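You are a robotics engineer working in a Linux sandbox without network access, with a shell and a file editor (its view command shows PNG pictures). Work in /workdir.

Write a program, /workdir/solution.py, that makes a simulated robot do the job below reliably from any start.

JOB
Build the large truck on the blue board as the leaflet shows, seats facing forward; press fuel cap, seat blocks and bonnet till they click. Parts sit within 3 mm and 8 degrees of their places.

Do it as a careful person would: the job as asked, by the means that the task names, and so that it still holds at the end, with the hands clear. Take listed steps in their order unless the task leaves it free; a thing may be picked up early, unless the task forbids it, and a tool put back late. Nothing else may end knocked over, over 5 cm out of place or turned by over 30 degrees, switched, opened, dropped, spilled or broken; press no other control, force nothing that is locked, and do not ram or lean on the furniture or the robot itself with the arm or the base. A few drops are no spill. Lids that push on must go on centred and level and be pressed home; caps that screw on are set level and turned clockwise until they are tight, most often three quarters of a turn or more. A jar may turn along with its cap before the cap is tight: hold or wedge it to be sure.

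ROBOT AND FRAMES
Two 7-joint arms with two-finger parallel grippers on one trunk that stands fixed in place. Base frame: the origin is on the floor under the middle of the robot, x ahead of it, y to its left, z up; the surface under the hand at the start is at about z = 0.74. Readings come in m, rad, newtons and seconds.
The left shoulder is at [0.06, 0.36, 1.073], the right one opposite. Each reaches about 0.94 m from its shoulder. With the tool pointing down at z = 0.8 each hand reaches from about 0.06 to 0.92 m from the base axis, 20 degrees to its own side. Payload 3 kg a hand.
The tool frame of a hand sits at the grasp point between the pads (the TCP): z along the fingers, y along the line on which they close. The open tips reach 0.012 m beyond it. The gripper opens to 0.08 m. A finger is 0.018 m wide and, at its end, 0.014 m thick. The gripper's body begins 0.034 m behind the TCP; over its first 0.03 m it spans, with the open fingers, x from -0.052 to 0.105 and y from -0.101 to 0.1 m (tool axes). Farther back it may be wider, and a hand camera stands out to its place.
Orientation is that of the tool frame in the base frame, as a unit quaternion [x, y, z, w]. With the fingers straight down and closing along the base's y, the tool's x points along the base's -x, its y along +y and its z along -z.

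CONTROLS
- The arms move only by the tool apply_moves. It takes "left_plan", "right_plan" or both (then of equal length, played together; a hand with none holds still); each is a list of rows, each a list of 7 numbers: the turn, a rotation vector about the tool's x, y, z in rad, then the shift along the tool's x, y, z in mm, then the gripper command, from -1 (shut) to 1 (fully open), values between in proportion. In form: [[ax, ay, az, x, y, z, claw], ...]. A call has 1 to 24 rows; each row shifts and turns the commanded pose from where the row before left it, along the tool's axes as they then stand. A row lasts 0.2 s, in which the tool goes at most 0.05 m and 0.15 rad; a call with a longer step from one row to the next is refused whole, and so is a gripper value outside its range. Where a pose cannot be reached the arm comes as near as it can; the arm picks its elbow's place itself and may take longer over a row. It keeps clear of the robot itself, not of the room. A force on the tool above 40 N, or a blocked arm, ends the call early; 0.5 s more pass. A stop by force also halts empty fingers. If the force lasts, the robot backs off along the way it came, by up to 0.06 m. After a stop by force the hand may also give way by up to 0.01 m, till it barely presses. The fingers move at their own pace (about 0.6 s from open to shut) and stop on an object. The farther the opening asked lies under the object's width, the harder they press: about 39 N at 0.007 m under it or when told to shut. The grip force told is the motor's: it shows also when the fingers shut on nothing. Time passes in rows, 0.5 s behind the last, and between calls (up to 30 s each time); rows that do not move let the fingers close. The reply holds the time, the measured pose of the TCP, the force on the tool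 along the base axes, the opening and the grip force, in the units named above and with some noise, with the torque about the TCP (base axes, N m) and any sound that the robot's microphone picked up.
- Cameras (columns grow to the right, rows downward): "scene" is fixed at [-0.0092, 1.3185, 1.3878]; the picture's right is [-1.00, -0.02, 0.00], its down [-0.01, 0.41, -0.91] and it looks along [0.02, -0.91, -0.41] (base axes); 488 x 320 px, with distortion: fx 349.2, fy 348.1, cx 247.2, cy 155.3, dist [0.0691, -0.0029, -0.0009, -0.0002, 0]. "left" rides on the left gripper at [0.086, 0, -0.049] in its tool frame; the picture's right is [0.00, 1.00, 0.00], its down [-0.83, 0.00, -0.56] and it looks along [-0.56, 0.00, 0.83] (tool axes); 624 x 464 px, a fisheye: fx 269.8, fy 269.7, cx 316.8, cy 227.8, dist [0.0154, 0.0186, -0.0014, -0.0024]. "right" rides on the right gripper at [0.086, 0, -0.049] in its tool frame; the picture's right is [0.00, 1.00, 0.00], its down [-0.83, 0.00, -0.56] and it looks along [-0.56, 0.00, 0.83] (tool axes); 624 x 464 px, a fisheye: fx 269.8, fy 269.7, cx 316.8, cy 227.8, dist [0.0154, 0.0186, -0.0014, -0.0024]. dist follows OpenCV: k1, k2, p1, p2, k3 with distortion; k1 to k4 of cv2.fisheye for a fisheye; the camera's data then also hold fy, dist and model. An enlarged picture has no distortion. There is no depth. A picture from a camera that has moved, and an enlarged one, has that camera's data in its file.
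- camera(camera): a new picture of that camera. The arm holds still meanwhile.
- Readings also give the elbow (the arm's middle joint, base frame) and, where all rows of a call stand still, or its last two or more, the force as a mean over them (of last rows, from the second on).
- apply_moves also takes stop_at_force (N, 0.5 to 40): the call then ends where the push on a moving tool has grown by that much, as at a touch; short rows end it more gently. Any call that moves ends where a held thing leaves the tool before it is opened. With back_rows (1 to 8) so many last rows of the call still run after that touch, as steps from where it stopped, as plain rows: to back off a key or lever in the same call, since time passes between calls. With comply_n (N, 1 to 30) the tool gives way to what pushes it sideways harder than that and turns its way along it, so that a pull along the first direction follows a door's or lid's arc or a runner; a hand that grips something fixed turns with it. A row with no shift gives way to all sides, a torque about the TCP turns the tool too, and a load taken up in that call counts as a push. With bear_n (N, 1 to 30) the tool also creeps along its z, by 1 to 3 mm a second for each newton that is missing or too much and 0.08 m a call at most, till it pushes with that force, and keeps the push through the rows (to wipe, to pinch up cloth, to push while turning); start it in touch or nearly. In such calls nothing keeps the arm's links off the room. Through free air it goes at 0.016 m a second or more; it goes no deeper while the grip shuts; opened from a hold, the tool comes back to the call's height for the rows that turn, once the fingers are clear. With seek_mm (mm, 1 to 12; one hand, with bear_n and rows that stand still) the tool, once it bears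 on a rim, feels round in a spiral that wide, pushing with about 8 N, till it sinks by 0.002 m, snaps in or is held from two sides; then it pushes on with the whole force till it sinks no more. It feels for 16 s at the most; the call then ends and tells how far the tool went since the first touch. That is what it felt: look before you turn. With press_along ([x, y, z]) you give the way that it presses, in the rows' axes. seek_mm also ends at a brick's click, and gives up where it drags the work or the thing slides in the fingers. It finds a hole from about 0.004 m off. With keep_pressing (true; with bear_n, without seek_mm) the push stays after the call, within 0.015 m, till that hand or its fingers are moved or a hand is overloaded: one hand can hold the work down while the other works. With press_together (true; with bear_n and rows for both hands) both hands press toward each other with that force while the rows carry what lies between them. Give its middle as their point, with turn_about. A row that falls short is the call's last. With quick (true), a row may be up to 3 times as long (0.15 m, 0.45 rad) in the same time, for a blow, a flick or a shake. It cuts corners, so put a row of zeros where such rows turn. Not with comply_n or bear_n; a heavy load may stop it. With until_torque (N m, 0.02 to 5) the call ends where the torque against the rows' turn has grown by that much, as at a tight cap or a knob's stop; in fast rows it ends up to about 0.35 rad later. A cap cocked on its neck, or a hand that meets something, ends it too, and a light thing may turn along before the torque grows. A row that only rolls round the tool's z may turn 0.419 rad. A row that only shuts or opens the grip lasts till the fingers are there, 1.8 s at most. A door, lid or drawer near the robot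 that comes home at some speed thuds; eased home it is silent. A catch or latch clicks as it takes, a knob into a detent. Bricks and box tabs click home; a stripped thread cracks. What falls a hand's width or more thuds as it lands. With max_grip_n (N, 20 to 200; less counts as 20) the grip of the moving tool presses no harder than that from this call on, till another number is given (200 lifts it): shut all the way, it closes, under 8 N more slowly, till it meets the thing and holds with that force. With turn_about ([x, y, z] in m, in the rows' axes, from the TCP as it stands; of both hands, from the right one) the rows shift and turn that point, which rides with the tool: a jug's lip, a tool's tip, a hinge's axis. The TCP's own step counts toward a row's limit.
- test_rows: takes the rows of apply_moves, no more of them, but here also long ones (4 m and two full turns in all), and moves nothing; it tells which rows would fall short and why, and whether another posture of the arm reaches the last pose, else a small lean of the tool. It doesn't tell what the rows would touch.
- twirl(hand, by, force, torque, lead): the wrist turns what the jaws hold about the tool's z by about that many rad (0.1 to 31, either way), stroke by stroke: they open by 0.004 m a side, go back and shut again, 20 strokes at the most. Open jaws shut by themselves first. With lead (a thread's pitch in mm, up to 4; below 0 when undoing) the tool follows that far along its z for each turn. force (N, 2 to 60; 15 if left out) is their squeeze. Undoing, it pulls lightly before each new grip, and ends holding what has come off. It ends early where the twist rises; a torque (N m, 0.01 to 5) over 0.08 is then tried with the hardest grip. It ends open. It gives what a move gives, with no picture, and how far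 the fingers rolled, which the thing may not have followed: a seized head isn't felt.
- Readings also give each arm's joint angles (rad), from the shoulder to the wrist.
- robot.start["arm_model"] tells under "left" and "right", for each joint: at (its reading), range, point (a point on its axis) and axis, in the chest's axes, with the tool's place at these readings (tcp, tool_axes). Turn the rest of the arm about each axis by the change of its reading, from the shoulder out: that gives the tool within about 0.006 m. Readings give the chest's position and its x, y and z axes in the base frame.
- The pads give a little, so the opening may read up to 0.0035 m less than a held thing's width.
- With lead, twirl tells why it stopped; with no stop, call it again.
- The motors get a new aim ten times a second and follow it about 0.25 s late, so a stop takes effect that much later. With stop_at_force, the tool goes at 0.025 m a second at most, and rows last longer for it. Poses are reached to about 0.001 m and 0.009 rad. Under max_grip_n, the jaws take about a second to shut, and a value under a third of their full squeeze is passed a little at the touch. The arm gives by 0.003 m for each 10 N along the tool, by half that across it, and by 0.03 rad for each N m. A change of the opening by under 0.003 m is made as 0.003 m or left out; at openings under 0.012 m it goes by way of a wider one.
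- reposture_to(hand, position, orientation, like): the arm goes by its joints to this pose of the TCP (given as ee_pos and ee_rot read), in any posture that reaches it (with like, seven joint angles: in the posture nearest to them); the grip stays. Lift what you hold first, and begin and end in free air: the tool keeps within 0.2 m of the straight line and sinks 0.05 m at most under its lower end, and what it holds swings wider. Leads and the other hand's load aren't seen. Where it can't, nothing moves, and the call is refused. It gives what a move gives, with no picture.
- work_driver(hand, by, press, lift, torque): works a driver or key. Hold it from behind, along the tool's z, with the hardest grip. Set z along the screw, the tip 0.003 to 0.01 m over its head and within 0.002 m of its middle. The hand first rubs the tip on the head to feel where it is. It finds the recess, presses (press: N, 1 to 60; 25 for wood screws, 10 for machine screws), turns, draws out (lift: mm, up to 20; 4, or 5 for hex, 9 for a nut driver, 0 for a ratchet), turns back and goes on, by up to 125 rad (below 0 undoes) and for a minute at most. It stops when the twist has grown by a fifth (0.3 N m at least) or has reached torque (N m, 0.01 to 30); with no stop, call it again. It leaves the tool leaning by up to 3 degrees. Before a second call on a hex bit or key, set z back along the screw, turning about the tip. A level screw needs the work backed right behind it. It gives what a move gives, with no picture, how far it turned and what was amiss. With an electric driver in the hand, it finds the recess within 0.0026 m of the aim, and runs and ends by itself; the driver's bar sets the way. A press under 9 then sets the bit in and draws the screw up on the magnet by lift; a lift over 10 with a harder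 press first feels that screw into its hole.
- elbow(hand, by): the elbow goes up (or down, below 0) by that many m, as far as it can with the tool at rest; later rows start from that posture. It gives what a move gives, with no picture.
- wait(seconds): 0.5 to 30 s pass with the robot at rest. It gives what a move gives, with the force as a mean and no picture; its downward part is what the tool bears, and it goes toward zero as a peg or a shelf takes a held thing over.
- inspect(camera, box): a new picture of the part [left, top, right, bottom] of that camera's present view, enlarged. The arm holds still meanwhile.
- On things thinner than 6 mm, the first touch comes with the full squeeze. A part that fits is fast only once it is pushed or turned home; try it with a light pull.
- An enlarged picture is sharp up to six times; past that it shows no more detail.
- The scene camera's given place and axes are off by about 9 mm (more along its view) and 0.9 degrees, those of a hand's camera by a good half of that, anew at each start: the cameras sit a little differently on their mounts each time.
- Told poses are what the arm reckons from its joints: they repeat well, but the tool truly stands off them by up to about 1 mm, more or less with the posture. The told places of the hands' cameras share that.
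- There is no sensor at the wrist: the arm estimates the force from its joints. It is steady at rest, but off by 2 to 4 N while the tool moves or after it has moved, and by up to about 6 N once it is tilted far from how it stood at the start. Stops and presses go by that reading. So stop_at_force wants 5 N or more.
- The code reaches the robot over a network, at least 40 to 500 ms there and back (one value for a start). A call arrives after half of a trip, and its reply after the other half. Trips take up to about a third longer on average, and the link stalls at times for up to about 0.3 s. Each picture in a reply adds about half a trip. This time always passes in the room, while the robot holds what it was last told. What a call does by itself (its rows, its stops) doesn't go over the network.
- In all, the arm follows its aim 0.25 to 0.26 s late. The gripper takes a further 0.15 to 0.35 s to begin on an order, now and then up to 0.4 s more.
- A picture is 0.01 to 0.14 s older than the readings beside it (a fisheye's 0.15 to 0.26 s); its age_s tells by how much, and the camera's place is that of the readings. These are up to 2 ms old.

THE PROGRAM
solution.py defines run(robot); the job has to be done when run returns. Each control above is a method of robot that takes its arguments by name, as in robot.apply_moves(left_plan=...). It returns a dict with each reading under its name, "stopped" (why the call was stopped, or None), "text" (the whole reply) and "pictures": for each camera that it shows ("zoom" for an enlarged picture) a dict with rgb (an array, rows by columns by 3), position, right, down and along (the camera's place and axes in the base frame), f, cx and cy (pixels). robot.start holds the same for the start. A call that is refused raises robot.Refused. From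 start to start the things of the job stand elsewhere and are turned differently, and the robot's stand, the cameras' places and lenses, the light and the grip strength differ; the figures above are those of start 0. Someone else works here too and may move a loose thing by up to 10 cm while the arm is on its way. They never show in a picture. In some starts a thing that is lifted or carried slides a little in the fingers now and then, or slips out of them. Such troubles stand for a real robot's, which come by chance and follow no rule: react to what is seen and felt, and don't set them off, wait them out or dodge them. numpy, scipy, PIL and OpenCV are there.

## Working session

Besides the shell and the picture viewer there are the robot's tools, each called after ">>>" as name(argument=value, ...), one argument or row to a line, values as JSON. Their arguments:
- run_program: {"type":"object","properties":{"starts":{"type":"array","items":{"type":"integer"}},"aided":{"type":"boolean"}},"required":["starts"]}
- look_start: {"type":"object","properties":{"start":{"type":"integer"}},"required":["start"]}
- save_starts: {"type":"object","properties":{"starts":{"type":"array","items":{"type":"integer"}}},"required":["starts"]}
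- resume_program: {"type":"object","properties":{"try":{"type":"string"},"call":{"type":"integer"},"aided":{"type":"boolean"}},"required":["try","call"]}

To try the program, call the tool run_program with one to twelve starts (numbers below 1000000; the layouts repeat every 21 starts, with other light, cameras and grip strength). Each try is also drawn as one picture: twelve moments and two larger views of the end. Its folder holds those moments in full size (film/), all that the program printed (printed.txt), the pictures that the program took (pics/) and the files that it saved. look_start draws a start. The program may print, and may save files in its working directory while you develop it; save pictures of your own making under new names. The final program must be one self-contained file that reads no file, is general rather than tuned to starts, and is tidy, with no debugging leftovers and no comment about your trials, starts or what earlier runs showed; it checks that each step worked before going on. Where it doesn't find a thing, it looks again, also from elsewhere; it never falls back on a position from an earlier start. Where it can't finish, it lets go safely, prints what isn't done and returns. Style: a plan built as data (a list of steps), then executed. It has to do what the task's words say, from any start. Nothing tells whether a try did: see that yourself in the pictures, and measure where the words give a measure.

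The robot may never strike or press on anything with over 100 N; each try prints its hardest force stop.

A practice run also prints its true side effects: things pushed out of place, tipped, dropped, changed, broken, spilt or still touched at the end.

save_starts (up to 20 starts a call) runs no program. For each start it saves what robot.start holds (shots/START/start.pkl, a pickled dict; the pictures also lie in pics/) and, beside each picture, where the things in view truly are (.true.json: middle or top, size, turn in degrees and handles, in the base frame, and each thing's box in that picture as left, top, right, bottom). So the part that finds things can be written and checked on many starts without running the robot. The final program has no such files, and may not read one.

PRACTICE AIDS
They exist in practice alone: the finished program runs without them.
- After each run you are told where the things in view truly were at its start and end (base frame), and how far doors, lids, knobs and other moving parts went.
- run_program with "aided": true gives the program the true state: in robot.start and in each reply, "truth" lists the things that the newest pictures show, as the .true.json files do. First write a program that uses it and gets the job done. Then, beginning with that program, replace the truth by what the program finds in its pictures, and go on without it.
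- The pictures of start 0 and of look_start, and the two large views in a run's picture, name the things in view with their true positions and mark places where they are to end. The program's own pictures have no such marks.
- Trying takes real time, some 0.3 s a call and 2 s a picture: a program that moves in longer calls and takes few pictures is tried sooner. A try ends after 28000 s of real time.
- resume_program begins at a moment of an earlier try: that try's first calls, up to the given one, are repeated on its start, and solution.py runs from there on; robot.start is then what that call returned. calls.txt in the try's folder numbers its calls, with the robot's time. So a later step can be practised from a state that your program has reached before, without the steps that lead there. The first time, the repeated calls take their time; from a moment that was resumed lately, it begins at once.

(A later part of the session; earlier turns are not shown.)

```bash
cd /workdir && cat src/g_search.py src/h_grasps.py
```

```text
# ---------------------------------------------------------------- finding the parts

CELL, LEVEL, DIRECTIONS = 2 * MM, 5 * MM, 12
FAIR_FIT = 0.2


def overhead(view, image, low, size, level):
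    """An image of a view, of any scale, as it lies on a level plane; rows run along x."""
    scale = image.shape[1] / view.size[0]
    middle = (view.middle + 0.5) * scale - 0.5
    lens = np.array([[view.focal * scale, 0, middle[0]], [0, view.focal * scale, middle[1]], [0, 0, 1]])
    plane = np.c_[[0, CELL, 0], [CELL, 0, 0], np.r_[low, level] - view.eye]
    return cv2.warpPerspective(image, lens @ view.pose[:3, :3].T @ plane, tuple(size[::-1].tolist()),
                               flags=cv2.WARP_INVERSE_MAP | cv2.INTER_LINEAR)


def edge_images(view, colour, known, floor):
    """Small images of the edges that no known thing explains, one for each level direction in which
    the colour lies beside the edge, and last an image of how much each pixel counts."""
    scale = min(1.0, (view.eye[2] - floor) / view.focal / (0.7 * MM))
    image, likeness = (cv2.resize(whole, None, fx=scale, fy=scale, interpolation=cv2.INTER_AREA)
                       for whole in (view.image, view.likeness(colour)))
    down, right = np.gradient(image, axis=(0, 1))
    xx, xy, yy = (right * right).sum(-1), (right * down).sum(-1), (down * down).sum(-1)
    angle, strength = np.arctan2(2 * xy, xx - yy) / 2, np.sqrt(np.hypot(2 * xy, xx - yy))
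    strength = np.maximum(0, strength - 0.5 * view.noise)
    strength = strength / (strength + view.noise)
    for shape, pose in known:
        index = visible_edges(view, shape, pose, [])
        reach = shape.tangents[index] * (6 if shape is BOARD else 1.5) * MM
        ends = np.stack([view.project(moved(pose, shape.points[index] + side * reach))[0] for side in SIDES], 1)
        cv2.polylines(strength, list((ends * scale).round().astype(np.int32)), False, 0, 3)
    pixels = np.stack(np.meshgrid(*map(np.arange, strength.shape[::-1])), -1).astype(np.float32)
    across = np.stack([np.cos(angle), np.sin(angle)], -1)
    flat = (pixels / scale - view.middle) / view.focal
    heading = unit((np.dstack([across, -(flat * across).sum(-1)]) @ view.pose[:3, :3].T)[..., :2]).astype(np.float32)
    beside = [strength * view.read(pixels + 2.5 * side * across, likeness) for side in SIDES]
    turns = np.arange(DIRECTIONS) * 2 * np.pi / DIRECTIONS
    cosines = heading @ np.float32([np.cos(turns), np.sin(turns)])
    edges = np.where(cosines > 0, beside[0][..., None], beside[1][..., None]) * (cosines ** 2) ** 2
    edges = cv2.dilate(edges, np.ones((3, 3), np.uint8))[1::2, 1::2]
    weight = (view.rays(pixels[1::2, 1::2] / scale)[..., 2:] ** 12).astype(np.float32)
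    return np.dstack([edges * weight, weight])


def evidence(views, colour, known, low, size, floor, levels):
    """For each level, cell and direction: how well the views agree on an edge there."""
    total = np.zeros((levels, *size, DIRECTIONS + 1), np.float32)
    for view in views:
        footprint = np.argwhere(overhead(view, np.ones(view.size[::-1], np.uint8), low, size, floor))
        if len(footprint):
            first, last = footprint.min(0), footprint.max(0) + 1
            images = edge_images(view, colour, known, floor)
            for level in range(levels):
                total[level, first[0]:last[0], first[1]:last[1]] += overhead(
                    view, images, low + first * CELL, last - first, floor + level * LEVEL)
    return (255 * total[..., :-1] / (total[..., -1:] + 0.02)).astype(np.uint8)


@functools.lru_cache(None)
def templates(kind, toppled):
    """The rotations that a part may rest in, the height of its centre in each, and for each some edge
    samples as (level, x cell, y cell, direction) about that centre."""
    shape, ups = SHAPES[kind], [UP]
    if toppled:
        count = 150 if kind == "seat" else 60
        heights, turns = 1 - (2 * np.arange(count) + 1) / count, np.arange(count) * 2.39996
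        spread = np.c_[np.sqrt(1 - heights ** 2)[:, None] * np.c_[np.cos(turns), np.sin(turns)], heights]
        ups = [*np.eye(3), *-np.eye(3), *spread]
    yaws = int(2 * np.pi * shape.radius / ((7 if toppled else 3) * MM))
    spins = turn_matrix(np.arange(yaws)[:, None] * 2 * np.pi / yaws * UP)
    rotations, centre_heights, samples = [], [], []
    for up in ups:
        rest = Rotation.align_vectors([UP], [up])[0].as_matrix()
        index = shape.edges_facing(shape.centre + up)
        index = index[np.abs(shape.tangents[index] @ up) < 0.75]
        if len(index) < 10:
            continue
        lengths = 1 + (np.minimum(shape.side_a[index] @ up, shape.side_b[index] @ up) < 0.05)
        index = np.repeat(index, lengths)
        index = index[np.linspace(0, len(index) - 1, 48).astype(int)]
        points, across = (shape.points[index] - shape.centre) @ rest.T, np.cross(shape.tangents[index] @ rest.T, UP)
        outward = (shape.side_a + shape.side_b)[index] @ rest.T + shape.drawn[index, None] * -points
        across *= np.where((across * outward).sum(1) > 0, -1, 1)[:, None]
        height = -((shape.corners - shape.centre) @ up).min()
        points, across = points @ np.swapaxes(spins, 1, 2), across @ np.swapaxes(spins, 1, 2)
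        direction = np.round(np.arctan2(across[..., 1], across[..., 0]) / (2 * np.pi) * DIRECTIONS) % DIRECTIONS
        samples.append(np.dstack([(points[..., 2] + height) / LEVEL, points[..., :2] / CELL, direction]))
        rotations.append(spins @ rest)
        centre_heights.append(np.full(yaws, height))
    return np.vstack(rotations), np.concatenate(centre_heights), np.vstack(samples).round().astype(int)


def guesses(scene, views, kind, area, toppled, on_things):
    """The poses within an area, given by two corners, at which a part's edges fit the views best."""
    shape, floor = SHAPES[kind], scene.site[2, 3] + TABLE_LEVEL * MM
    rotations, heights, samples = templates(kind, toppled)
    border = np.abs(samples[..., 1:3]).max()
    low, size = area[0] - border * CELL, np.ceil((area[1] - area[0]) / CELL).astype(int) + 2 * border
    grid = low + np.moveaxis(np.indices(size), 0, -1) * CELL
    ground = scene.relief().height(grid)
    ground = np.round((np.minimum(ground, np.inf if on_things else scene.site[2, 3]) - floor) / LEVEL).clip(0, 24).astype(np.uint8)
    grounds = [ground, *(change(ground, np.ones((15, 15), np.uint8)) for change in (cv2.erode, cv2.dilate))]
    known = [(BOARD, scene.site), *scene.obstacles()]
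    volume = evidence(views, shape.colour, known, low, size, floor, int(ground.max()) + samples[..., 0].max() + 1)

    busy = cv2.blur(volume[np.median(samples[..., 0]).astype(int) + 1].max(-1).astype(np.float32), (2 * border, 2 * border))
    allowed = np.zeros(size, bool)
    allowed[border:-border, border:-border] = scene.is_on_table(grid)[border:-border, border:-border]
    cells = np.flatnonzero(allowed)
    cells = cells[np.argsort(-busy.ravel()[cells])[:int(1.5e8 / samples[..., 0].size)]]
    places = np.unique(np.concatenate([cells + ground.size * level.ravel()[cells].astype(int) for level in grounds]))
    offsets = (samples @ np.array(volume.strides)).astype(np.int32)
    volume, starts = volume.ravel(), (places * DIRECTIONS).astype(np.int32)
    scores = np.array([volume[row[:, None] + starts].sum(0, dtype=np.uint16) for row in offsets])
    best_places = scores.argmax(1)
    pairs = [*zip(range(len(scores)), best_places), *zip(scores.argmax(0), range(len(places)))]
    found = []
    for turn, place in sorted(pairs, key=lambda pair: -int(scores[pair]))[:3000]:
        level, x, y = np.unravel_index(places[place], (99, *size))
        centre = np.r_[grid[x, y], floor + level * LEVEL + heights[turn]]
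        pose = frame(centre - rotations[turn] @ shape.centre, rotations[turn])
        if all(apart(kind, pose, other) > 6 * MM for other in found):
            found.append(pose)
            if len(found) == (16 if toppled else 5):
                break
    return found


def overlap(scene, shape, pose, without=None):
    """The share of a shape that would lie well inside other things."""
    points = moved(pose, shape.hull_points)
    inside = [other.distance(moved(inverse(place), points)) < -2 * MM
              for other, place in [(BOARD, scene.site), *scene.obstacles(without)]]
    return np.any(inside, 0).mean()


def best_fit(scene, views, part, starts, reach=4 * MM):
    """Fits a part from several first guesses and keeps the best result that is possible."""
    shape, obstacles, fits = part.shape, scene.obstacles(part), [Fit(None, 0.0, 0)]
    twins = [other.pose for other in scene.parts if other.kind == part.kind and other is not part and other.pose is not None]
    for start in starts:
        centre = moved(start, shape.centre)
        near = sorted((view for view in views if view.holds(view.project(centre)[0], -40)), key=lambda view: norm(view.eye - centre))
        result = fit(near[:3], shape, start, obstacles, reach, slack=(0.004, 0.2))
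        result.score *= min(1.0, result.count / (0.25 * len(shape.points))) * max(0, 1 - 5 * overlap(scene, shape, result.pose, part))
        if all(apart(part.kind, result.pose, twin) > 8 * MM for twin in twins):
            fits.append(result)
    return max(fits, key=lambda result: result.score)


def find_leaflet(scene, views):
    """The pose of the leaflet's lower edge, where pale paper meets the table; None if it does not show."""
    floor = scene.site[2, 3] + TABLE_LEVEL * MM
    low, size = scene.site[:2, 3] + [0.0, -0.8], np.array([250, 800])
    pale = sum(overhead(view, view.likeness("grey") * (view.image[..., 1] > 4.3), low, size, floor) for view in views)
    seen = sum(overhead(view, np.ones(view.size[::-1], np.float32), low, size, floor) for view in views)
    pale = pale / np.maximum(seen, 1)
    poses = scene.site @ shifted(np.array([at(yaw=yaw) for yaw in range(-24, 25, 2)])[:, None],
                                 np.array([(x, y, TABLE_LEVEL) for x in range(-400, 401, 10) for y in range(135, 340, 3)]) * MM)
    poses = poses.reshape(-1, 4, 4)

    def paleness(xs, y):
        cells = ((moved(poses, np.array([(x, y, 0) for x in xs]) * MM)[..., :2] - low) / CELL + 0.5).astype(int).clip(0, size - 1)
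        return pale[cells[..., 0], cells[..., 1]].mean(1)

    along = range(-200, 201, 25)
    scores = paleness(along, 3) - paleness(along, -5) - 0.2 * paleness((-240, -220, 220, 240), 3)
    log("leaflet", scores.max(), rep(inverse(scene.site) @ poses[scores.argmax()]))  #dev
    return poses[scores.argmax()] if scores.max() > 0.4 else None


def identify(scene, views, area, thorough):
    """Looks in the views for every lost part; when thorough, also toppled and on top of other things."""
    for part in scene.lost():
        if part.kind in STAND_POSES and not thorough:
            starts = [scene.site @ pose for pose in STAND_POSES[part.kind]]
        else:
            starts = guesses(scene, views, part.kind, area, thorough or part.kind == "seat", thorough)
        result = best_fit(scene, views, part, starts)
        log("identify", part.kind, thorough, result.score, result.pose is not None and rep(inverse(scene.site) @ result.pose))  #dev
        if result.score > FAIR_FIT:
            part.pose = result.pose


def views_from_above(scene, targets, distance):
    views = []
    for target in targets:
        try:
            views.append(scene.view_of(target, distance, 0.6 * distance))
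        except Trouble as trouble:
            log("no view", trouble)  #dev
            continue
    return views


def survey(scene):
    """Searches the whole working area, and again from other places while a part is missing."""
    corners = moved(scene.site, np.array([(-540, TABLE_EDGE - 15, 0), (540, 260, 0)]) * MM)[:, :2]
    area, views = (corners.min(0), corners.max(0)), []
    for xs, ys in ((range(-420, 421, 168), (-150, 100)), (range(336, -337, -168), (-190, -25, 150))):
        spots = [(x, y, 0) for turn, x in enumerate(xs) for y in ys[::(-1) ** turn]]
        views += views_from_above(scene, moved(scene.site, np.array(spots) * MM), 0.28)
        if scene.leaflet is None:
            scene.leaflet = find_leaflet(scene, views)
        identify(scene, views, area, thorough=False)
        if not scene.lost():
            return
    identify(scene, views, area, thorough=True)


def search_near(scene, point):
    """Searches round the place where a part was last known, and then everywhere."""
    point = np.r_[point[:2], scene.site[2, 3]]
    views = views_from_above(scene, point + np.array([(1, 1, 0), (1, -1, 0), (-1, -1, 0), (-1, 1, 0)]) * 0.055, 0.25)
    for thorough in (False, True):
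        identify(scene, views, (point[:2] - 0.14, point[:2] + 0.14), thorough)
    if scene.lost():
        survey(scene)


def close_look(scene, part, unlike=UP):
    """A near view of a part, from a direction unlike a given one."""
    relief, points = scene.relief(part), moved(part.pose, part.shape.hull_points[::4]) + MM * UP

    def rate(eyes):
        sight = unit(eyes - part.centre)
        return 5 * (1 - relief.shows(points, eyes).mean(1)) + 8 * np.maximum(0, sight @ unlike - 0.5) + 6 * (sight[:, 2] - 0.85) ** 2

    return scene.view_of(part.centre, 0.13 + part.shape.radius, 0.06 + 0.5 * part.shape.radius, rate)


# ---------------------------------------------------------------- choosing a grasp

ROUND_KINDS = ("fuel cap", "spare tyre", "roof")
APPROACH_GAP, RELEASE_GAP, NARROWEST = 7 * MM, 4 * MM, 14 * MM
STANDOFF, MOST_LEAN = 35 * MM, np.radians(70)
TOOL_AXES = [np.array([(-side, 0, 0), (0, 0, 1), (0, side, 0)]) for side in SIDES]


def pinches(shape, view):
    """Grasps that come in along the y of a frame and close along its z, as (point, width, cost)."""
    under, top, first = shape.raster(inverse(view))
    middle = round(moved(inverse(view), shape.centre)[0] / MM) - first[0]
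    for x in range(middle % 4, len(top), 4):
        strip, pad = slice(max(0, x - 10), x + 11), slice(max(0, x - 8), x + 9)
        start = np.isfinite(top[strip]).any(0).argmax()
        for tip in start + np.array([4, 6, 8, 10, 13, 16, 20, 25]):
            low, high = under[strip, :tip + 1].min(), top[strip, :tip + 1].max()
            touch = np.argwhere((under[pad, :tip] < low + 0.35 * MM) & (top[pad, :tip] > high - 0.35 * MM))
            touch = touch[touch[:, 1] > tip - 21] + [pad.start, 0]
            if len(touch) >= 12 and high - low < FULL_OPENING - APPROACH_GAP:
                contact = moved(view, np.r_[(touch.mean(0) + first) * MM, (low + high) / 2])
                cost = (4 / norm(touch.std(0))) ** 2 + ((touch[:, 0].mean() - x) / 6) ** 2 + (5 / (tip - touch[:, 1].min())) ** 2
                cost += (norm((contact - shape.centre)[:2]) / (16 * MM)) ** 2
                yield np.r_[(first + [x, tip]) * MM - [0, TIP], (low + high) / 2], high - low, cost


@functools.lru_cache(None)
def grasps(kind):
    """The tool's poses on a part that give a firm hold; for each the width held, a cost and the number of its rotation."""
    shape, found = SHAPES[kind], []
    axes = [at(yaw=yaw, roll=90) for yaw in range(0, 180, 15 if kind in ROUND_KINDS else 90)] + [at()]
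    for number, view in enumerate(axis @ spin for axis in axes for spin in SPINS):
        for point, width, cost in pinches(shape, view):
            for flip, rotation in enumerate(TOOL_AXES):
                pose = view @ frame(point, rotation)
                if cost < 6 and PALM.distance(moved(inverse(pose), shape.hull_points)).min() > 5 * MM:
                    found.append((pose, width, cost, 2 * number + flip))
    return [np.array(column) for column in zip(*found)]


def stance_costs(relief, poses, openings):
    """How much the tool leans and how tight it is for the hand to come and go; infinite where it cannot."""
    lean = np.arccos(np.clip(-poses[:, 2, 2], -1, 1))
    costs = np.where(lean < MOST_LEAN, (lean / 0.8) ** 2, np.inf)
    for chunk in np.array_split(np.flatnonzero(np.isfinite(costs)), 1 + len(poses) // 1000):
        fingers = np.hstack([moved(finger, FINGER_POINTS) for finger in finger_poses(np.maximum(openings[chunk], NARROWEST))])
        finger_room = np.min([relief.room(moved(backed(poses[chunk], way), fingers)) for way in (0, 0.012, 0.024)], 0)
        palm_room = np.min([relief.room(moved(backed(poses[chunk], way), PALM_POINTS)) for way in (0, STANDOFF)], 0)
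        costs[chunk] += np.interp(finger_room, [1, 2, 4, 8], [2.0, 0.8, 0.2, 0], left=np.inf)
        costs[chunk] += np.interp(palm_room, [4, 8, 20], [2.5, 0.8, 0], left=np.inf)
    return costs


def reach_costs(scene, relief, arm, poses):
    """How awkward it is for an arm to work at poses and to draw back from them."""
    joints, awkward = arm.solve(np.vstack([poses, shifted(backed(poses, STANDOFF), 0.04 * UP)]))
    awkward[~scene.arm_is_clear(arm, joints, relief)] = np.inf
    return awkward.reshape(2, -1).max(0) + 4 * np.maximum(0, -arm.side * poses[:, 1, 3])


def cheapest(costs, count, groups=None, each=1):
    """The numbers of the lowest finite costs, best first, with only so many from each group."""
    order = np.argsort(costs)[:np.isfinite(costs).sum()]
    if groups is not None:
        by_group = np.argsort(groups[order], kind="stable")
        members = groups[order][by_group]
        order = order[np.sort(by_group[np.arange(len(order)) - np.searchsorted(members, members) < each])]
    return order[:count]


@dataclass
class Grip:
    """An arm's hold on a part: the tool's pose in the part's frame, the width held and what a skew adds to it."""
    arm: Arm
    grasp: np.ndarray
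    width: float
    extra: float = 0.0

    @property
    def gape(self):
        return max(NARROWEST, self.width + self.extra + APPROACH_GAP)


@dataclass
class Move:
    """A way to take a part to a target pose: in one grip, or in two with a pose where it changes hands."""
    part: Part
    target: np.ndarray
    cost: float
    grips: list
    meeting: np.ndarray = None


def direct_moves(scene, relief, part, pick_costs, targets):
    poses, widths, _, rotations = grasps(part.kind)
    usable = np.flatnonzero(np.isfinite(pick_costs))
    target, grasp = np.repeat(np.arange(len(targets)), len(usable)), np.tile(usable, len(targets))
    costs = pick_costs[grasp] + stance_costs(relief, targets[target] @ poses[grasp], widths[grasp] + RELEASE_GAP)
    order = cheapest(costs, 300, 1000 * target + rotations[grasp])
    for arm in scene.arms if len(order) else ():
        total = costs[order] + sum(reach_costs(scene, relief, arm, ends @ poses[grasp[order]])
                                   for ends in (part.pose, targets[target[order]]))
        best = order[total.argmin()]
        yield Move(part, targets[target[best]], total.min(), [Grip(arm, poses[grasp[best]], widths[grasp[best]])])


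def share_part(grip, poses, widths):
    """Which of some grasps leave room for a hand that has the part already, as one comes and the other goes."""
    fits = poses[:, :3, 2] @ grip.grasp[:3, 2] < 0.55
    fingers = np.hstack([moved(finger, FINGER_POINTS[::3]) for finger in finger_poses(widths + APPROACH_GAP / 2)])
    palms = np.broadcast_to(PALM_POINTS[::2], (len(poses), *PALM_POINTS[::2].shape))
    for going, coming in ((0, 0), (0, 0.02), (0.02, 0), (0, 0.05), (0.05, 0)):
        for points, margin in ((fingers, 3 * MM), (palms, 8 * MM)):
            for shape, pose in hand_bodies(backed(grip.grasp, going), grip.width + APPROACH_GAP / 2)[::-1]:
                fits[fits] = shape.distance(moved(inverse(pose) @ backed(poses[fits], coming), points[fits])).min(1) > margin
    return fits


def meeting_pose(scene, relief, part, grips):
    """The best pose in the air for a part to change hands at, and its cost."""
    first, second = (grip.grasp[:3, 2] for grip in sorted(grips, key=lambda grip: grip.arm.side))
    level = Rotation.align_vectors([(0, 1, 0), -UP], [unit(first - second), unit(first + second + 1e-6)], [100, 1])[0]
    rotations = np.array([at(yaw=yaw, pitch=pitch)[:3, :3] for yaw in (-40, -20, 0, 20, 40)
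                          for pitch in range(-90, 91, 30)]) @ level.as_matrix()
    centres = moved(scene.site, np.array([(x, y, z) for x, y in ((0, -110), (230, -30), (-200, -30), (0, 60)) for z in (150, 200)]) * MM)
    meetings = frame(centres[:, None] - rotations @ part.shape.centre, rotations).reshape(-1, 4, 4)
    costs = 8 * (meetings[:, 2, 3] - scene.site[2, 3]) + 2 * (relief.height(meetings[:, :3, 3]) > scene.site[2, 3] + 0.025)
    links = []
    for grip in grips:
        poses = meetings @ grip.grasp
        costs += np.where(relief.room(moved(poses, PALM_POINTS[::3])) < 20, np.inf, (1 + poses[:, 2, 2]) ** 2)
        joints, awkward = grip.arm.solve(poses)
        costs += np.where(scene.arm_is_clear(grip.arm, joints, relief), awkward, np.inf)
        links.append(grip.arm.links(joints))
    costs[norm(links[0][:, :, None] - links[1][:, None]).min((1, 2)) < 2 * LINK_RADIUS + 0.05] = np.inf
    return meetings[costs.argmin()], costs.min()


def passing_moves(scene, relief, part, offers, target):
    """Moves that begin with one of some (cost, grip) offers of one arm and end in the other hand."""
    poses, widths, costs, rotations = grasps(part.kind)
    costs = costs + stance_costs(relief, target @ poses, widths + RELEASE_GAP)
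    places, pairs = cheapest(costs, 200, rotations, 8), {}
    if not offers or not len(places):
        return
    taker = offers[0][1].arm.other
    costs = costs[places] + reach_costs(scene, relief, taker, target @ poses[places])
    for cost, grip in offers:
        fits = cost + costs < sorted([np.inf] * 6 + [total for total, _ in pairs.values()])[5]
        fits[fits] = share_part(grip, poses[places[fits]], widths[places[fits]])
        for k in cheapest(np.where(fits, costs, np.inf), 3, rotations[places]):
            turns = grip.grasp[:3, :3].tobytes(), rotations[places[k]]
            if cost + costs[k] < pairs.get(turns, [np.inf])[0]:
                pairs[turns] = cost + costs[k], [grip, Grip(taker, poses[places[k]], widths[places[k]])]
    for total, grips in sorted(pairs.values(), key=lambda pair: pair[0])[:6]:
        meeting, cost = meeting_pose(scene, relief, part, grips)
        yield Move(part, target, total + cost, grips, meeting)


def best_of(moves):
    return min((move for move in moves if np.isfinite(move.cost)), key=lambda move: move.cost, default=None)


def best_move(scene, part, targets):
    """The best way to take a lying part to any of the target poses; None if there is none."""
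    poses, widths, costs, rotations = grasps(part.kind)
    relief = scene.relief(part)
    costs = costs + stance_costs(relief, part.pose @ poses, widths + APPROACH_GAP)
    moves, picks = list(direct_moves(scene, relief, part, costs, targets)), cheapest(costs, 150, rotations, 8)
    if len(picks) and all(move.cost > 10 for move in moves):
        for arm in scene.arms:
            totals = costs[picks] + reach_costs(scene, relief, arm, part.pose @ poses[picks])
            offers = [(totals[k], Grip(arm, poses[picks[k]], widths[picks[k]])) for k in cheapest(totals, len(picks))]
            moves += passing_moves(scene, relief, part, offers, targets[0])
    return best_of(moves)


def onward_move(scene, arm, targets):
    """The best way to go on with a part as it is held now; each failure speaks more for a new grip."""
    grip, relief = Grip(arm, inverse(arm.hold), arm.width), scene.relief()
    costs = stance_costs(relief, targets @ grip.grasp, np.full(len(targets), arm.width + RELEASE_GAP))
    costs += reach_costs(scene, relief, arm, targets @ grip.grasp) + 3 * arm.load.failures
    return best_of([Move(arm.load, targets[costs.argmin()], costs.min(), [grip]),
                    *passing_moves(scene, relief, arm.load, [(3, grip)], targets[0])])


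def any_grip(scene, part, ignored=None):
    """The best grip for just lifting a part, with the fingers askew if there is no other room; None if there is none."""
    poses, widths, costs, rotations = grasps(part.kind)
    steep = cheapest(np.where((part.pose @ poses)[:, 2, 2] < -0.65, costs, np.inf), 1200, rotations, 60)
    reliefs, choices = (scene.relief(part, ignored), scene.relief(ignored)), [(np.inf, None)]
    for yaw, roll in sorted(itertools.product((0, -12, 12, -25, 25), (0, -8, 8, -16, 16)), key=norm):
        skew, penalty, relief = at(yaw=yaw, roll=roll), norm((yaw, roll)) / 5, reliefs[bool(yaw or roll)]
        if penalty < min(cost for cost, _ in choices):
            extras = np.tan(np.radians([abs(yaw), abs(roll)])) @ [21 * MM, 26 * MM] + widths[steep] * (1 / skew[1, 1] - 1)
            openings, tools = widths[steep] + extras + APPROACH_GAP, part.pose @ poses[steep] @ skew
            totals = np.where(openings < FULL_OPENING, penalty + costs[steep] + stance_costs(relief, tools, openings), np.inf)
            best = cheapest(totals, 40, rotations[steep])
            for arm in scene.arms if len(best) else ():
                reached = totals[best] + reach_costs(scene, relief, arm, tools[best])
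                k = best[reached.argmin()]
                choices.append((reached.min(), Grip(arm, poses[steep[k]] @ skew, widths[steep[k]], extras[k])))
    return min(choices, key=lambda choice: choice[0])[1]


def free_place(scene, arm):
    """A pose on the board, as far from everything as can be, to lay down what a hand holds; None if there is none."""
    relief, shape, floor = scene.relief(), arm.load.shape, scene.site[2, 3]
    spots = moved(scene.site, np.array([(x, y, 0) for x in range(-400, 401, 10) for y in range(-170, 101, 10)]) * MM)
    low, tall = (cv2.distanceTransform((relief.heights < floor + level).astype(np.uint8), cv2.DIST_L2, 3).ravel()[relief.cells(spots)]
                 for level in (3 * MM, 50 * MM))
    spare = low - shape.radius / MM
    costs = np.where(spare > 0, 0.1 * np.maximum(0, 25 - spare) + 0.04 * np.maximum(0, 125 - tall), np.inf)
    best = cheapest(costs, 30, (spots[:, :2] // 0.04 @ [100, 1]).astype(int))
    if not len(best):
        return None
    spins = np.array(SPINS[::2])[:, :3, :3]
    rotations = np.vstack([spins @ arm.load_pose[:3, :3], spins @ DOWN @ arm.hold[:3, :3]])
    centres = spots[best, None] - ((shape.corners - shape.centre) @ rotations[:, 2].T).min(0)[:, None] * UP
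    places = frame(centres - rotations @ shape.centre, rotations).reshape(-1, 4, 4)
    tools = shifted(places, 2 * MM * UP) @ inverse(arm.hold)
    costs = (costs[best, None] + np.repeat([0, 4], len(spins))).ravel() + reach_costs(scene, relief, arm, tools)
    costs += stance_costs(relief, tools, np.full(len(tools), arm.opening + 2 * APPROACH_GAP))
    return places[costs.argmin()] if np.isfinite(costs.min()) else None
```

```bash
cd /workdir && cat dev/lg.sh dev/rv.py dev/rec.py; sed -n '/STEP 1 /,$p' runs/014_start0/log.txt | cut -c1-220 | head -90
```

```text
#!/bin/bash
# lg.sh RUN from-regex to-regex [grep pattern]
sed -n "/$2/,/$3/p" runs/$1/log.txt | grep -E "${4:-STEP|move|closed|pass|line up|height|CHECK|reply|rouble}" | sed -E 's/\[ +/[/g; s/ +/ /g; s/ [0-9]+s\]/]/; s/"?stopped in row ([0-9]+) \((left|right) hand\): the force on the tool changed.*/touch/; s/the (left|right) tool went since the first touch/went/; s/stopped in row [0-9]+ \((left|right) hand\)//; s/\. / /g; ' | uniq | cut -c1-150
from rp import *
def scene_at(run,v):
    s=int(run.rsplit('start',1)[1]); st=pickle.load(open(run+'/start_small.pkl','rb'))
    class Rb: start=dict(st,pictures={k:dict(p,rgb=np.zeros(p['rgb'],np.uint8)) for k,p in st['pictures'].items()})
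    sc=Scene(Rb); d=v.extra['state']; sc.site,sc.leaflet=d['site'],d['leaflet']; sc.truck=d.get('truck',d['site']); sc.arms[0].readings.update(d['readings'])
    for p,q in zip(sc.parts,d['parts']): p.__dict__.update(q)
    for a,q in zip(sc.arms,d['arms']): a.__dict__.update(q); a.load=None if q['load'] is None else sc.parts[q['load']]
    return sc
def view_calls(run): return sorted(int(os.path.basename(f)[5:-4]) for f in glob.glob(run+'/view_[0-9]*.pkl'))
if __name__=='__main__':
    # rv.py RUN [-n] call... : overlays of what the program believed
    run='runs/'+sys.argv[1]; R=replies(run); C=view_calls(run); ims=[]; names=[]
    for c in [a for a in sys.argv[2:] if a[0]!='-']:
        c=min(C,key=lambda k:abs(k-int(c))); v=saved_view(run,c,R); sc=scene_at(run,v)
        ims.append(overlay(v,[] if '-n' in sys.argv else sc.obstacles())); names.append(str(c))
    sheet('/tmp/a.png',ims,names=names,sc=1 if len(ims)<3 else 0.7 if len(ims)<7 else 0.5)


# ================================================================ DEV ONLY
import pickle, time, traceback, base64, zlib
_T0 = time.time()
_LOG = open("log.txt", "w")
def log(*a):
    print("[%d %.0fs]" % (Recorder.calls, Recorder.t), *[np.round(x, 2) if isinstance(x, (np.ndarray, float)) else x for x in a], file=_LOG, flush=True)
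np.set_printoptions(precision=2, suppress=True, linewidth=200)
def rep(p):
    return np.r_[p[:3, 3] * 1e3, Rotation.from_matrix(p[:3, :3]).as_euler("ZYX", degrees=True)]

class Recorder:
    calls = 0; t = 0.0
    def __init__(self, robot):
        self.robot = robot; self.start = robot.start; self.Refused = robot.Refused
        self.file = open("replies.pkl", "wb"); self.dump("start", {}, robot.start)
    def dump(self, name, kw, reply):
        r = dict(reply)
        if r.get("pictures"):
            r["pictures"] = {k: dict(p, rgb=cv2.imencode(".png", p["rgb"], [cv2.IMWRITE_PNG_COMPRESSION, 1])[1]) for k, p in r["pictures"].items()}
        pickle.dump((name, kw, r), self.file); self.file.flush()
    def __getattr__(self, name):
        def call(**kw):
            try:
                reply = getattr(self.robot, name)(**kw)
            except self.robot.Refused as e:
                self.dump(name, kw, {"refused": str(e)}); log("REFUSED", name, e); raise
            Recorder.calls += 1; Recorder.t = reply.get("t", Recorder.t)
            self.dump(name, kw, reply)
            return reply
        return call

def _names():
    d = {id(s): k for k, s in SHAPES.items()}
    d.update({id(globals()[k]): k for k in ("TRUCK", "STANDS", "BOARD", "PALM", "FINGER", "LEAFLET", "PALM_FRONT")})
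    return d
def state_of(scene):
    return dict(site=scene.site, truck=scene.truck, leaflet=scene.leaflet, readings={k: v for k, v in scene.arms[0].readings.items() if k not in ("pictures", "arm_model")},
                parts=[dict(p.__dict__) for p in scene.parts], calls=Recorder.calls,
                arms=[dict({k: getattr(a, k) for k in ("mount", "mount_error", "error", "white", "aim_opening", "hold", "width")}, load=a.load and scene.parts.index(a.load)) for a in scene.arms])
def restore(scene, st, readings=False):
    scene.site, scene.leaflet, scene.truck = st["site"], st["leaflet"], st.get("truck", st["site"])
    if readings: scene.arms[0].readings.update(st["readings"])
    for p, d in zip(scene.parts, st["parts"]): p.__dict__.update(d)
    for a, d in zip(scene.arms, st["arms"]):
        a.__dict__.update(d); a.load = None if d["load"] is None else scene.parts[d["load"]]
def checkpoint(scene, name):
    pickle.dump(state_of(scene), open("cp_%s.pkl" % name, "wb")); log("checkpoint", name)
def save_view(view, name=None, scene=None):
    n = _names()
    pickle.dump(dict(call=Recorder.calls, pose=view.pose, white=view.white, blockers=[(n[id(s)], p) for s, p in view.blockers], state=scene and state_of(scene)), open("view_%s.pkl" % (name or Recorder.calls), "wb"))
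[86 203s] === STEP 1 seat block
[89 210s] look right 0.39 264 1 [ 1.08  0.3  -0.25 -1.13 -0.09 -0.18] [0.11 0.15 5.98]
[89 210s] refit seat block 0.54 [-0.3   0.04 -0.33  3.77 10.25 -3.12]
[91 212s] look right 0.0 1 1 [ 0.84  0.27  0.25 -0.73 -0.85 -0.29] [0.11 0.15 5.98]
[91 212s] refit seat block 0.67 [ 0.29 -0.04  0.36 -9.55 -7.19  5.85]
[91 212s]   joint 0.59 [ 0.06 -0.02 -0.01 -2.06  1.23  2.61] [306.75   8.03  -0.17 -27.09   0.35  -0.48]
[91 212s] move 1.92 [('right', 30, array([  4.,   0.,  21.,   0.,   0., 180.]))]
[94 217s] look right 0.23 22 1 [ 1.23 -0.09 -0.43 -0.95 -0.72 -0.87] [0.11 0.15 5.98]
[94 217s] refit seat block 0.72 [ 0.16  0.14  0.05 -0.04 -8.33  4.45]
[94 217s]   joint 0.62 [ 0.05  0.02  0.06  0.22 -2.07  2.17] [306.73   8.08  -0.12 -26.96   0.41  -0.38]
[96 221s] closed 29.0 30.02 [ 0.06 -0.   -0.06  0.    1.21  0.  ] [-0.1 -1.6  0.6]
[102 231s] look left 0.6 696 1 [-0.28 -0.42 -0.19 -1.2   0.56  0.98] [0.15 0.3  3.44]
[103 231s] look right 0.68 646 1 [ 0.65  0.41 -0.24  0.07 -0.11  0.36] [0.23 0.18 1.71]
[103 231s] load seat block 0.61 225 [ 0.52 -0.07  0.12  1.01  3.05  0.73]
[103 231s] line up [-0.11 -0.11 18.82 -3.18  0.29 10.2 ]
[105 233s] look left 0.61 637 1 [-0.08 -0.38  0.   -0.19  0.71  0.05] [0.12 0.32 1.49]
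[106 233s] look right 0.71 529 1 [ 0.77  0.42  0.04  0.09 -0.34 -0.32] [0.15 0.21 1.21]
[106 233s] load seat block 0.68 168 [-0.09 -0.03  0.11  0.11 -6.94 -1.5 ]
[106 233s] line up [-0.56 -0.22  9.49  3.77 -0.06  3.01]
[107 235s]   reply right [ 0.7 -0.6 -1.9] ["stopped in row 5 (right hand): the force on the tool changed by as much as was asked; the commanded pose now lies on the row's lin"]
[107 235s] height [ 0.08  0.17  3.49  3.77 -0.08 -5.48] [ 0.7 -0.6 -1.9]
[107 235s] height [ 0.08  0.17  3.49  3.77 -0.08 -5.48] [ 0.7 -0.6 -1.9]
[108 237s]   reply right [-0.4  0.  -1.8] ["stopped in row 6 (right hand): the force on the tool changed by as much as was asked; the commanded pose now lies on the row's lin"]
[109 239s]   reply right [-0.8 -1.  -2.7] ['heard: snap', "stopped in row 6 (right hand): the force on the tool changed by as much as was asked; the commanded pose now lies on the row's lin"]
[109 239s] height [ 0.3  -0.23 -0.2   8.01 -1.49 -2.65] [-0.8 -1.  -2.7]
[113 242s] look left 0.58 966 1 [-0.25 -0.03  0.02 -1.67  0.94  0.29] [0.27 0.12 0.3 ]
[114 242s] look right 0.66 554 1 [ 0.38  0.25 -0.03 -1.38 -0.75 -0.72] [ 0.38 -0.01 -0.68]
[115 244s] CHECK seat block 0.72 160 [-0.16  0.03  0.16  3.9  -3.67 -1.32] True
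[115 244s] checkpoint s2
[115 244s] === STEP 2 seat block
[119 251s] look right 0.41 190 1 [ 0.91  0.32 -0.19 -1.85 -0.88  0.32] [ 0.28 -0.09 -1.35]
[119 251s] refit seat block 0.58 [ 0.03 -0.25  0.16 10.87  1.1  -0.85]
[121 256s] look right 0.0 1 1 [ 1.4  -0.11  0.21 -1.57 -1.8  -0.33] [ 0.28 -0.09 -1.35]
[121 256s] refit seat block 0.63 [ 0.07  0.11 -0.13 -9.82  3.49 -1.3 ]
[121 256s]   joint 0.59 [ 0.02  0.22 -0.19 -2.52  2.02 -1.12] [366.94  18.13   0.01  18.24   0.41  -0.03]
[121 256s] move 2.25 [('right', 30, array([  4.,   0.,  23.,   0.,   0., 180.]))]
[124 261s] look right 0.0 1 1 [ 1.    0.16 -0.16 -1.37 -1.16 -1.22] [ 0.28 -0.09 -1.35]
[124 261s] refit seat block 0.78 [ 0.    0.09 -0.11  3.5  -2.77  0.36]
[124 261s]   joint 0.64 [ 0.    0.   -0.02  0.67 -0.76  0.25] [366.94  18.13  -0.    18.25   0.43   0.03]
[126 264s] closed 29.0 30.02 [ 0.63 -0.   -0.42 -0.    7.61  0.  ] [-0.4 -1.4  0.7]
[128 269s]   reply left [-3.7  0.4 -1.7] ['heard: crash', 'stopped in row 11 (right hand): the held thing left the tool; the commanded pose is now the measured one']
[128 269s] Trouble the left hand was stopped: stopped in row 11 (right hand): the held thing left the tool; the commanded pose is now the measured one 
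[130 271s] look right 0.06 5 1 [ 0.76  0.3   0.35 -2.19 -1.58 -1.04] [ 0.28 -0.09 -1.35]
[132 273s] look right 0.0 1 1 [ 0.95 -0.43  0.2  -0.59 -1.32 -0.59] [ 0.28 -0.09 -1.35]
[134 277s] look right 0.0 1 1 [ 0.66  0.04  0.01 -0.43 -1.68 -1.66] [ 0.28 -0.09 -1.35]
[136 279s] look right 0.29 60 1 [ 0.55  0.6   0.35 -2.28 -0.63 -0.68] [ 0.28 -0.09 -1.35]
[136 279s] identify seat block False 0.18 [365.76  15.12   1.75  18.43  -1.61   3.6 ]
[136 279s] identify seat block True 0.2 [369.91  24.42  20.96 -19.86  11.81 110.89]
[138 286s] look right 0.42 208 1 [ 1.24  0.36  0.09 -0.8  -1.2   0.29] [ 0.33 -0.05 -1.3 ]
[138 286s] refit seat block 0.14 [  0.27   0.19  -0.09 -63.2   63.81 -27.53]
[138 286s] Trouble the seat block was not where it had been 
[140 289s] look right 0.0 1 1 [ 0.68  0.54  0.42 -2.38 -1.3  -1.14] [ 0.33 -0.05 -1.3 ]
[142 291s] look right 0.0 1 1 [ 0.81 -0.3   0.13 -0.74 -1.55 -0.81] [ 0.33 -0.05 -1.3 ]
[144 293s] look right 0.0 1 1 [ 0.67  0.05  0.02 -0.62 -1.82 -1.47] [ 0.33 -0.05 -1.3 ]
[146 295s] look right 0.28 70 1 [ 0.84  0.48  0.53 -2.73 -0.99 -0.42] [ 0.39  0.3  -1.63]
[146 295s] identify seat block False 0.13 [372.54  14.19   0.42 -81.69   1.93  -0.02]
[146 295s] identify seat block True 0.2 [ 369.85   26.93   20.78   88.58   78.32 -161.57]
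[148 302s] look right 0.43 208 1 [ 1.22  0.19 -0.2  -0.61 -1.22  0.65] [ 0.34  0.29 -1.93]
[148 302s] refit seat block 0.15 [  -1.05   -0.15    1.33   -4.01 -122.81  -74.75]
[148 302s] Trouble the seat block was not where it had been 
[150 305s] look right 0.0 1 1 [ 0.46 -0.02  0.29 -3.03 -1.2   0.11] [ 0.34  0.29 -1.93]
[152 307s] look right 0.0 1 1 [ 0.58  0.07  0.03 -0.38 -1.47 -1.12] [ 0.34  0.29 -1.93]
[154 310s] look right 0.0 1 1 [ 0.57  0.24  0.14 -0.37 -1.93 -1.39] [ 0.34  0.29 -1.93]
[156 311s] look right 0.29 67 1 [ 0.65  0.37  0.36 -3.18 -0.54 -0.95] [ 0.35  0.38 -2.12]
[156 311s] identify seat block False 0.16 [365.87  14.7    2.28  17.04  -4.47   2.55]
[156 311s] identify seat block True 0.18 [ 368.41   26.57   17.83 -138.25  -76.44 -153.68]
[158 317s] look left 0.0 1 1 [ 0.14 -0.52  0.94 -1.5   2.92  0.97] [ 0.35  0.38 -2.12]
[160 320s] look left 0.0 1 1 [-0.96 -0.66  0.45 -2.18 -0.5  -0.38] [ 0.35  0.38 -2.12]
[162 322s] look left 0.45 362 1 [-1.   -0.22  0.52 -0.25 -0.7   1.3 ] [ 0.36  0.07 -0.21]
[164 325s] look left 0.41 309 1 [-0.2  -0.66  0.73 -2.57 -0.88  0.42] [ 0.26 -0.29 -0.11]
[166 327s] look left 0.5 979 1 [-0.52 -0.73  0.24 -3.57  1.34  3.83] [ 0.03 -0.25 -1.1 ]
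[168 330s] look left 0.59 1465 1 [-0.49 -0.03  0.15 -2.8   1.43  0.63] [ 0.18 -0.09  0.52]
[170 332s] look left 0.59 1529 1 [-0.26 -0.45  0.08 -2.45  0.21 -0.58] [ 0.16 -0.1  -0.46]
[172 337s] look right 0.49 1222 1 [ 0.54  0.42  0.44 -1.17 -1.04 -0.87] [ 0.07 -0.19 -0.67]
[174 339s] look right 0.41 432 1 [ 0.71  0.89  0.38 -2.53 -0.76 -0.47] [ 0.11 -0.06 -1.43]
[176 343s] look right 0.4 366 1 [ 1.09  0.44  0.14 -2.69 -1.79 -0.8 ] [ 0.19 -0.    0.16]
[178 345s] look right 0.0 1 1 [ 1.09  0.14  0.2   0.33 -1.83 -1.62] [ 0.19 -0.    0.16]
[180 348s] look right 0.0 1 1 [ 0.69  0.19  0.35 -0.   -1.25 -0.26] [ 0.19 -0.    0.16]
[180 348s] identify seat block False 0.0 False
[182 354s] look right 0.3 97 1 [ 0.63  0.27  0.51 -0.96 -1.09 -0.6 ] [0.41 0.44 0.29]
[184 356s] look right 0.36 111 1 [ 0.91  0.62  0.14 -2.14 -0.5  -0.35] [0.45 0.56 0.1 ]
[186 358s] look right 0.0 1 1 [ 0.63  0.49  0.38 -0.42 -1.3  -1.61] [0.45 0.56 0.1 ]
[188 361s] look left 0.48 827 1 [-0.19 -0.42 -0.3  -4.26 -0.14  0.73] [ 0.26 -0.12 -0.54]
[191 368s] look right 0.6 1082 1 [ 1.1   0.8   0.32 -1.89 -1.5  -0.12] [ 0.14 -0.18 -0.43]
[193 373s] look right 0.39 448 1 [ 0.51  0.73  0.17 -1.05 -1.51  0.52] [-0.05 -0.3  -3.77]
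[195 376s] look right 0.44 884 1 [ 0.66  0.34  0.35  0.04 -0.65 -0.71] [-0.03 -0.28 -1.53]
[197 379s] look left 0.58 1832 1 [-0.04 -0.4   0.52 -3.84  0.53  0.08] [ 0.14 -0.13 -0.76]
[199 381s] look left 0.52 1215 1 [-0.14 -0.37  0.14 -2.84 -0.   -0.57] [ 0.07 -0.16  0.03]
[201 383s] look left 0.48 543 1 [-0.63 -0.78  0.43 -0.99 -1.44  0.41] [ 0.27 -0.09 -0.69]
[203 385s] look left 0.56 1008 1 [ 0.32 -1.09  1.05 -0.86  0.64  0.71] [ 0.45 -0.1  -0.89]
```

View /workdir/runs/014_start0/film.png

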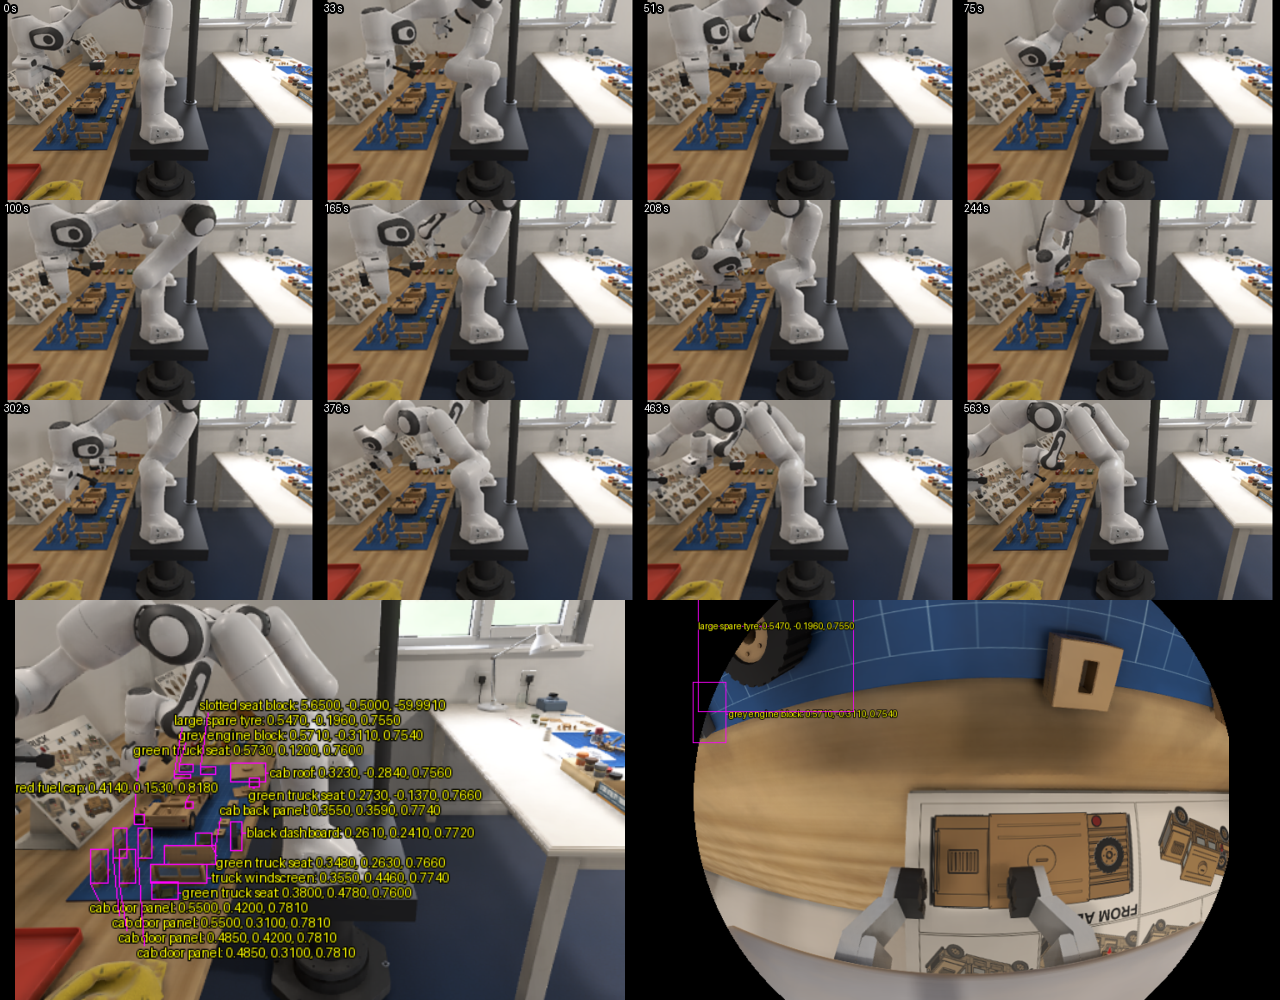

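```bash
cd /workdir && python3 dev/rp.py runs/014_start0 124 129 -t | cut -c1-260; sed -n 120,132p runs/014_start0/calls.txt | cut -c1-200; ls runs/014_start0 | grep -v view_ ; cat dev/rp.py
```

```text
124 inspect r
125 apply_m r t263.3 n8 p[ 484.4 -306.8  768.5] lean0.1 yaw108.0 F[-0. -2.  1.] o37.0 stop_at_force=10 right joints allow a turn about the tool's z of:[4.712, -2.793]
   right joints allow a turn about the tool's z of: [4.712, -2.793]
126 apply_m r t264.5 n1 p[ 484.4 -306.8  768.6] lean0.1 yaw108.1 F[-0. -1.  1.] o29.0  right joints allow a turn about the tool's z of:[4.712, -2.793]
   right joints allow a turn about the tool's z of: [4.712, -2.793]
127 apply_m r t265.7 n3 p[ 484.  -307.3  792.6] lean0.1 yaw108.0 F[-0.  1. -0.] o29.0  right joints allow a turn about the tool's z of:[4.712, -2.618]
   right joints allow a turn about the tool's z of: [4.712, -2.618]
128 apply_m l t269.3 n17 p[ 385.8  464.6 1012.3] lean12.0 yaw-1.2 F[-4.  0. -2.] o79.9  stopped in row 11 (right hand):the held thing left the tool; the commanded pose is now the measured one  heard:crash  left joints allow a turn about the tool's z of:[4.014,
   left joints allow a turn about the tool's z of: [4.014, -3.316] | heard: crash | stopped in row 11 (right hand): the held thing left the tool; the commanded pose is now the measured one
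129 apply_m r t271.4 n5 p[ 507.1 -196.4  920.5] lean20.0 yaw119.9 F[ 1. -2. -0.] o0.0  right joints allow a turn about the tool's z of:[3.142, -2.443]
   right joints allow a turn about the tool's z of: [3.142, -2.443]
120 255.5 s apply_moves
121 255.6 s inspect
122 257.8 s apply_moves
123 260.8 s apply_moves
124 260.9 s inspect
125 263.3 s apply_moves
126 264.5 s apply_moves
127 265.7 s apply_moves
128 269.3 s apply_moves
129 271.4 s apply_moves
130 271.5 s inspect
131 273.2 s apply_moves
132 273.4 s inspect
calls.txt
cp_cal.pkl
cp_s0.pkl
cp_s1.pkl
cp_s2.pkl
film
film.png
log.txt
pics
printed.txt
replies.pkl
solution.py
start_small.pkl
from lib import *
def replies(run):
    out=[]; f=open(run+'/replies.pkl','rb')
    while True:
        try: out.append(pickle.load(f))
        except EOFError: break
    return [o for o in out if 'refused' not in o[2]]
def picture(r):
    p=list(r['pictures'].values())[0]; return dict(p,rgb=cv2.imdecode(p['rgb'],1))
NAMED=dict(SHAPES,TRUCK=TRUCK,STANDS=STANDS,BOARD=BOARD,PALM=PALM,FINGER=FINGER,LEAFLET=LEAFLET,PALM_FRONT=PALM_FRONT)
def saved_view(run,name,R=None):
    d=pickle.load(open(f'{run}/view_{name}.pkl','rb')); R=R or replies(run); off=first_call(run)
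    p=picture(R[d['call']-off][2]); v=View(p,d['pose'],d['white']); v.rgb=p['rgb']; v.blockers=[(NAMED[n],q) for n,q in d['blockers']]; v.name=name; v.extra=d; return v
def first_call(run):
    return int(open(run+'/first.txt').read()) if os.path.exists(run+'/first.txt') else 0
def rep(p): return np.r_[p[:3,3]*1e3,Rotation.from_matrix(p[:3,:3]).as_euler('ZYX',degrees=True)]
if __name__=='__main__':
    R=replies(sys.argv[1]); off=first_call(sys.argv[1]); a,b=(int(sys.argv[2]),int(sys.argv[3])) if len(sys.argv)>2 else (off,off+len(R))
    for i in range(max(a-off,0),min(b-off+1,len(R))):
        n,kw,r=R[i]; h=next((k[:-5] for k in kw if k.endswith('_plan')),kw.get('hand',kw.get('camera')))
        s='%d %s %s'%(i+off,n[:7],(h or '-')[0])
        if h and h+'_ee_pos' in r:
            T=frame(r[h+'_ee_pos'],Rotation.from_quat(r[h+'_ee_rot']).as_matrix()); le,ya=lean_and_yaw(T[:3,:3])
            s+=' t%.1f n%d p%s lean%.1f yaw%.1f F%s o%.1f'%(r['t'],len(kw.get(h+'_plan',[])),np.round(T[:3,3]*1e3,1),np.degrees(norm(le)),np.degrees(ya),np.round(r[h+'_force'],0),r[h+'_opening']*1e3)
            if '-j' in sys.argv: s+=' q%s'%np.array(r[h+'_joint angles'])
            s+=' '+' '.join('%s=%s'%(k,np.round(v,1)) for k,v in kw.items() if not k.endswith('_plan') and k!='hand')
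            keys=set(r)-{'stopped','text','t','chest position','chest axes','head pan, tilt','pictures'}
            s+=' '.join(' %s:%s'%(k,r[k]) for k in keys if not k.startswith(('left_','right_')))
            if r['stopped']: s+=' STOP '+str(r['stopped'])[:110]
            if '-t' in sys.argv: s+='\n   '+' | '.join(l for l in r['text'].splitlines() if not l.startswith(('left_','right_','chest','head','t:')))
        elif n=='test_rows': s+=' '+r['text'][:200].replace('\n',' ')
        print(s)
```

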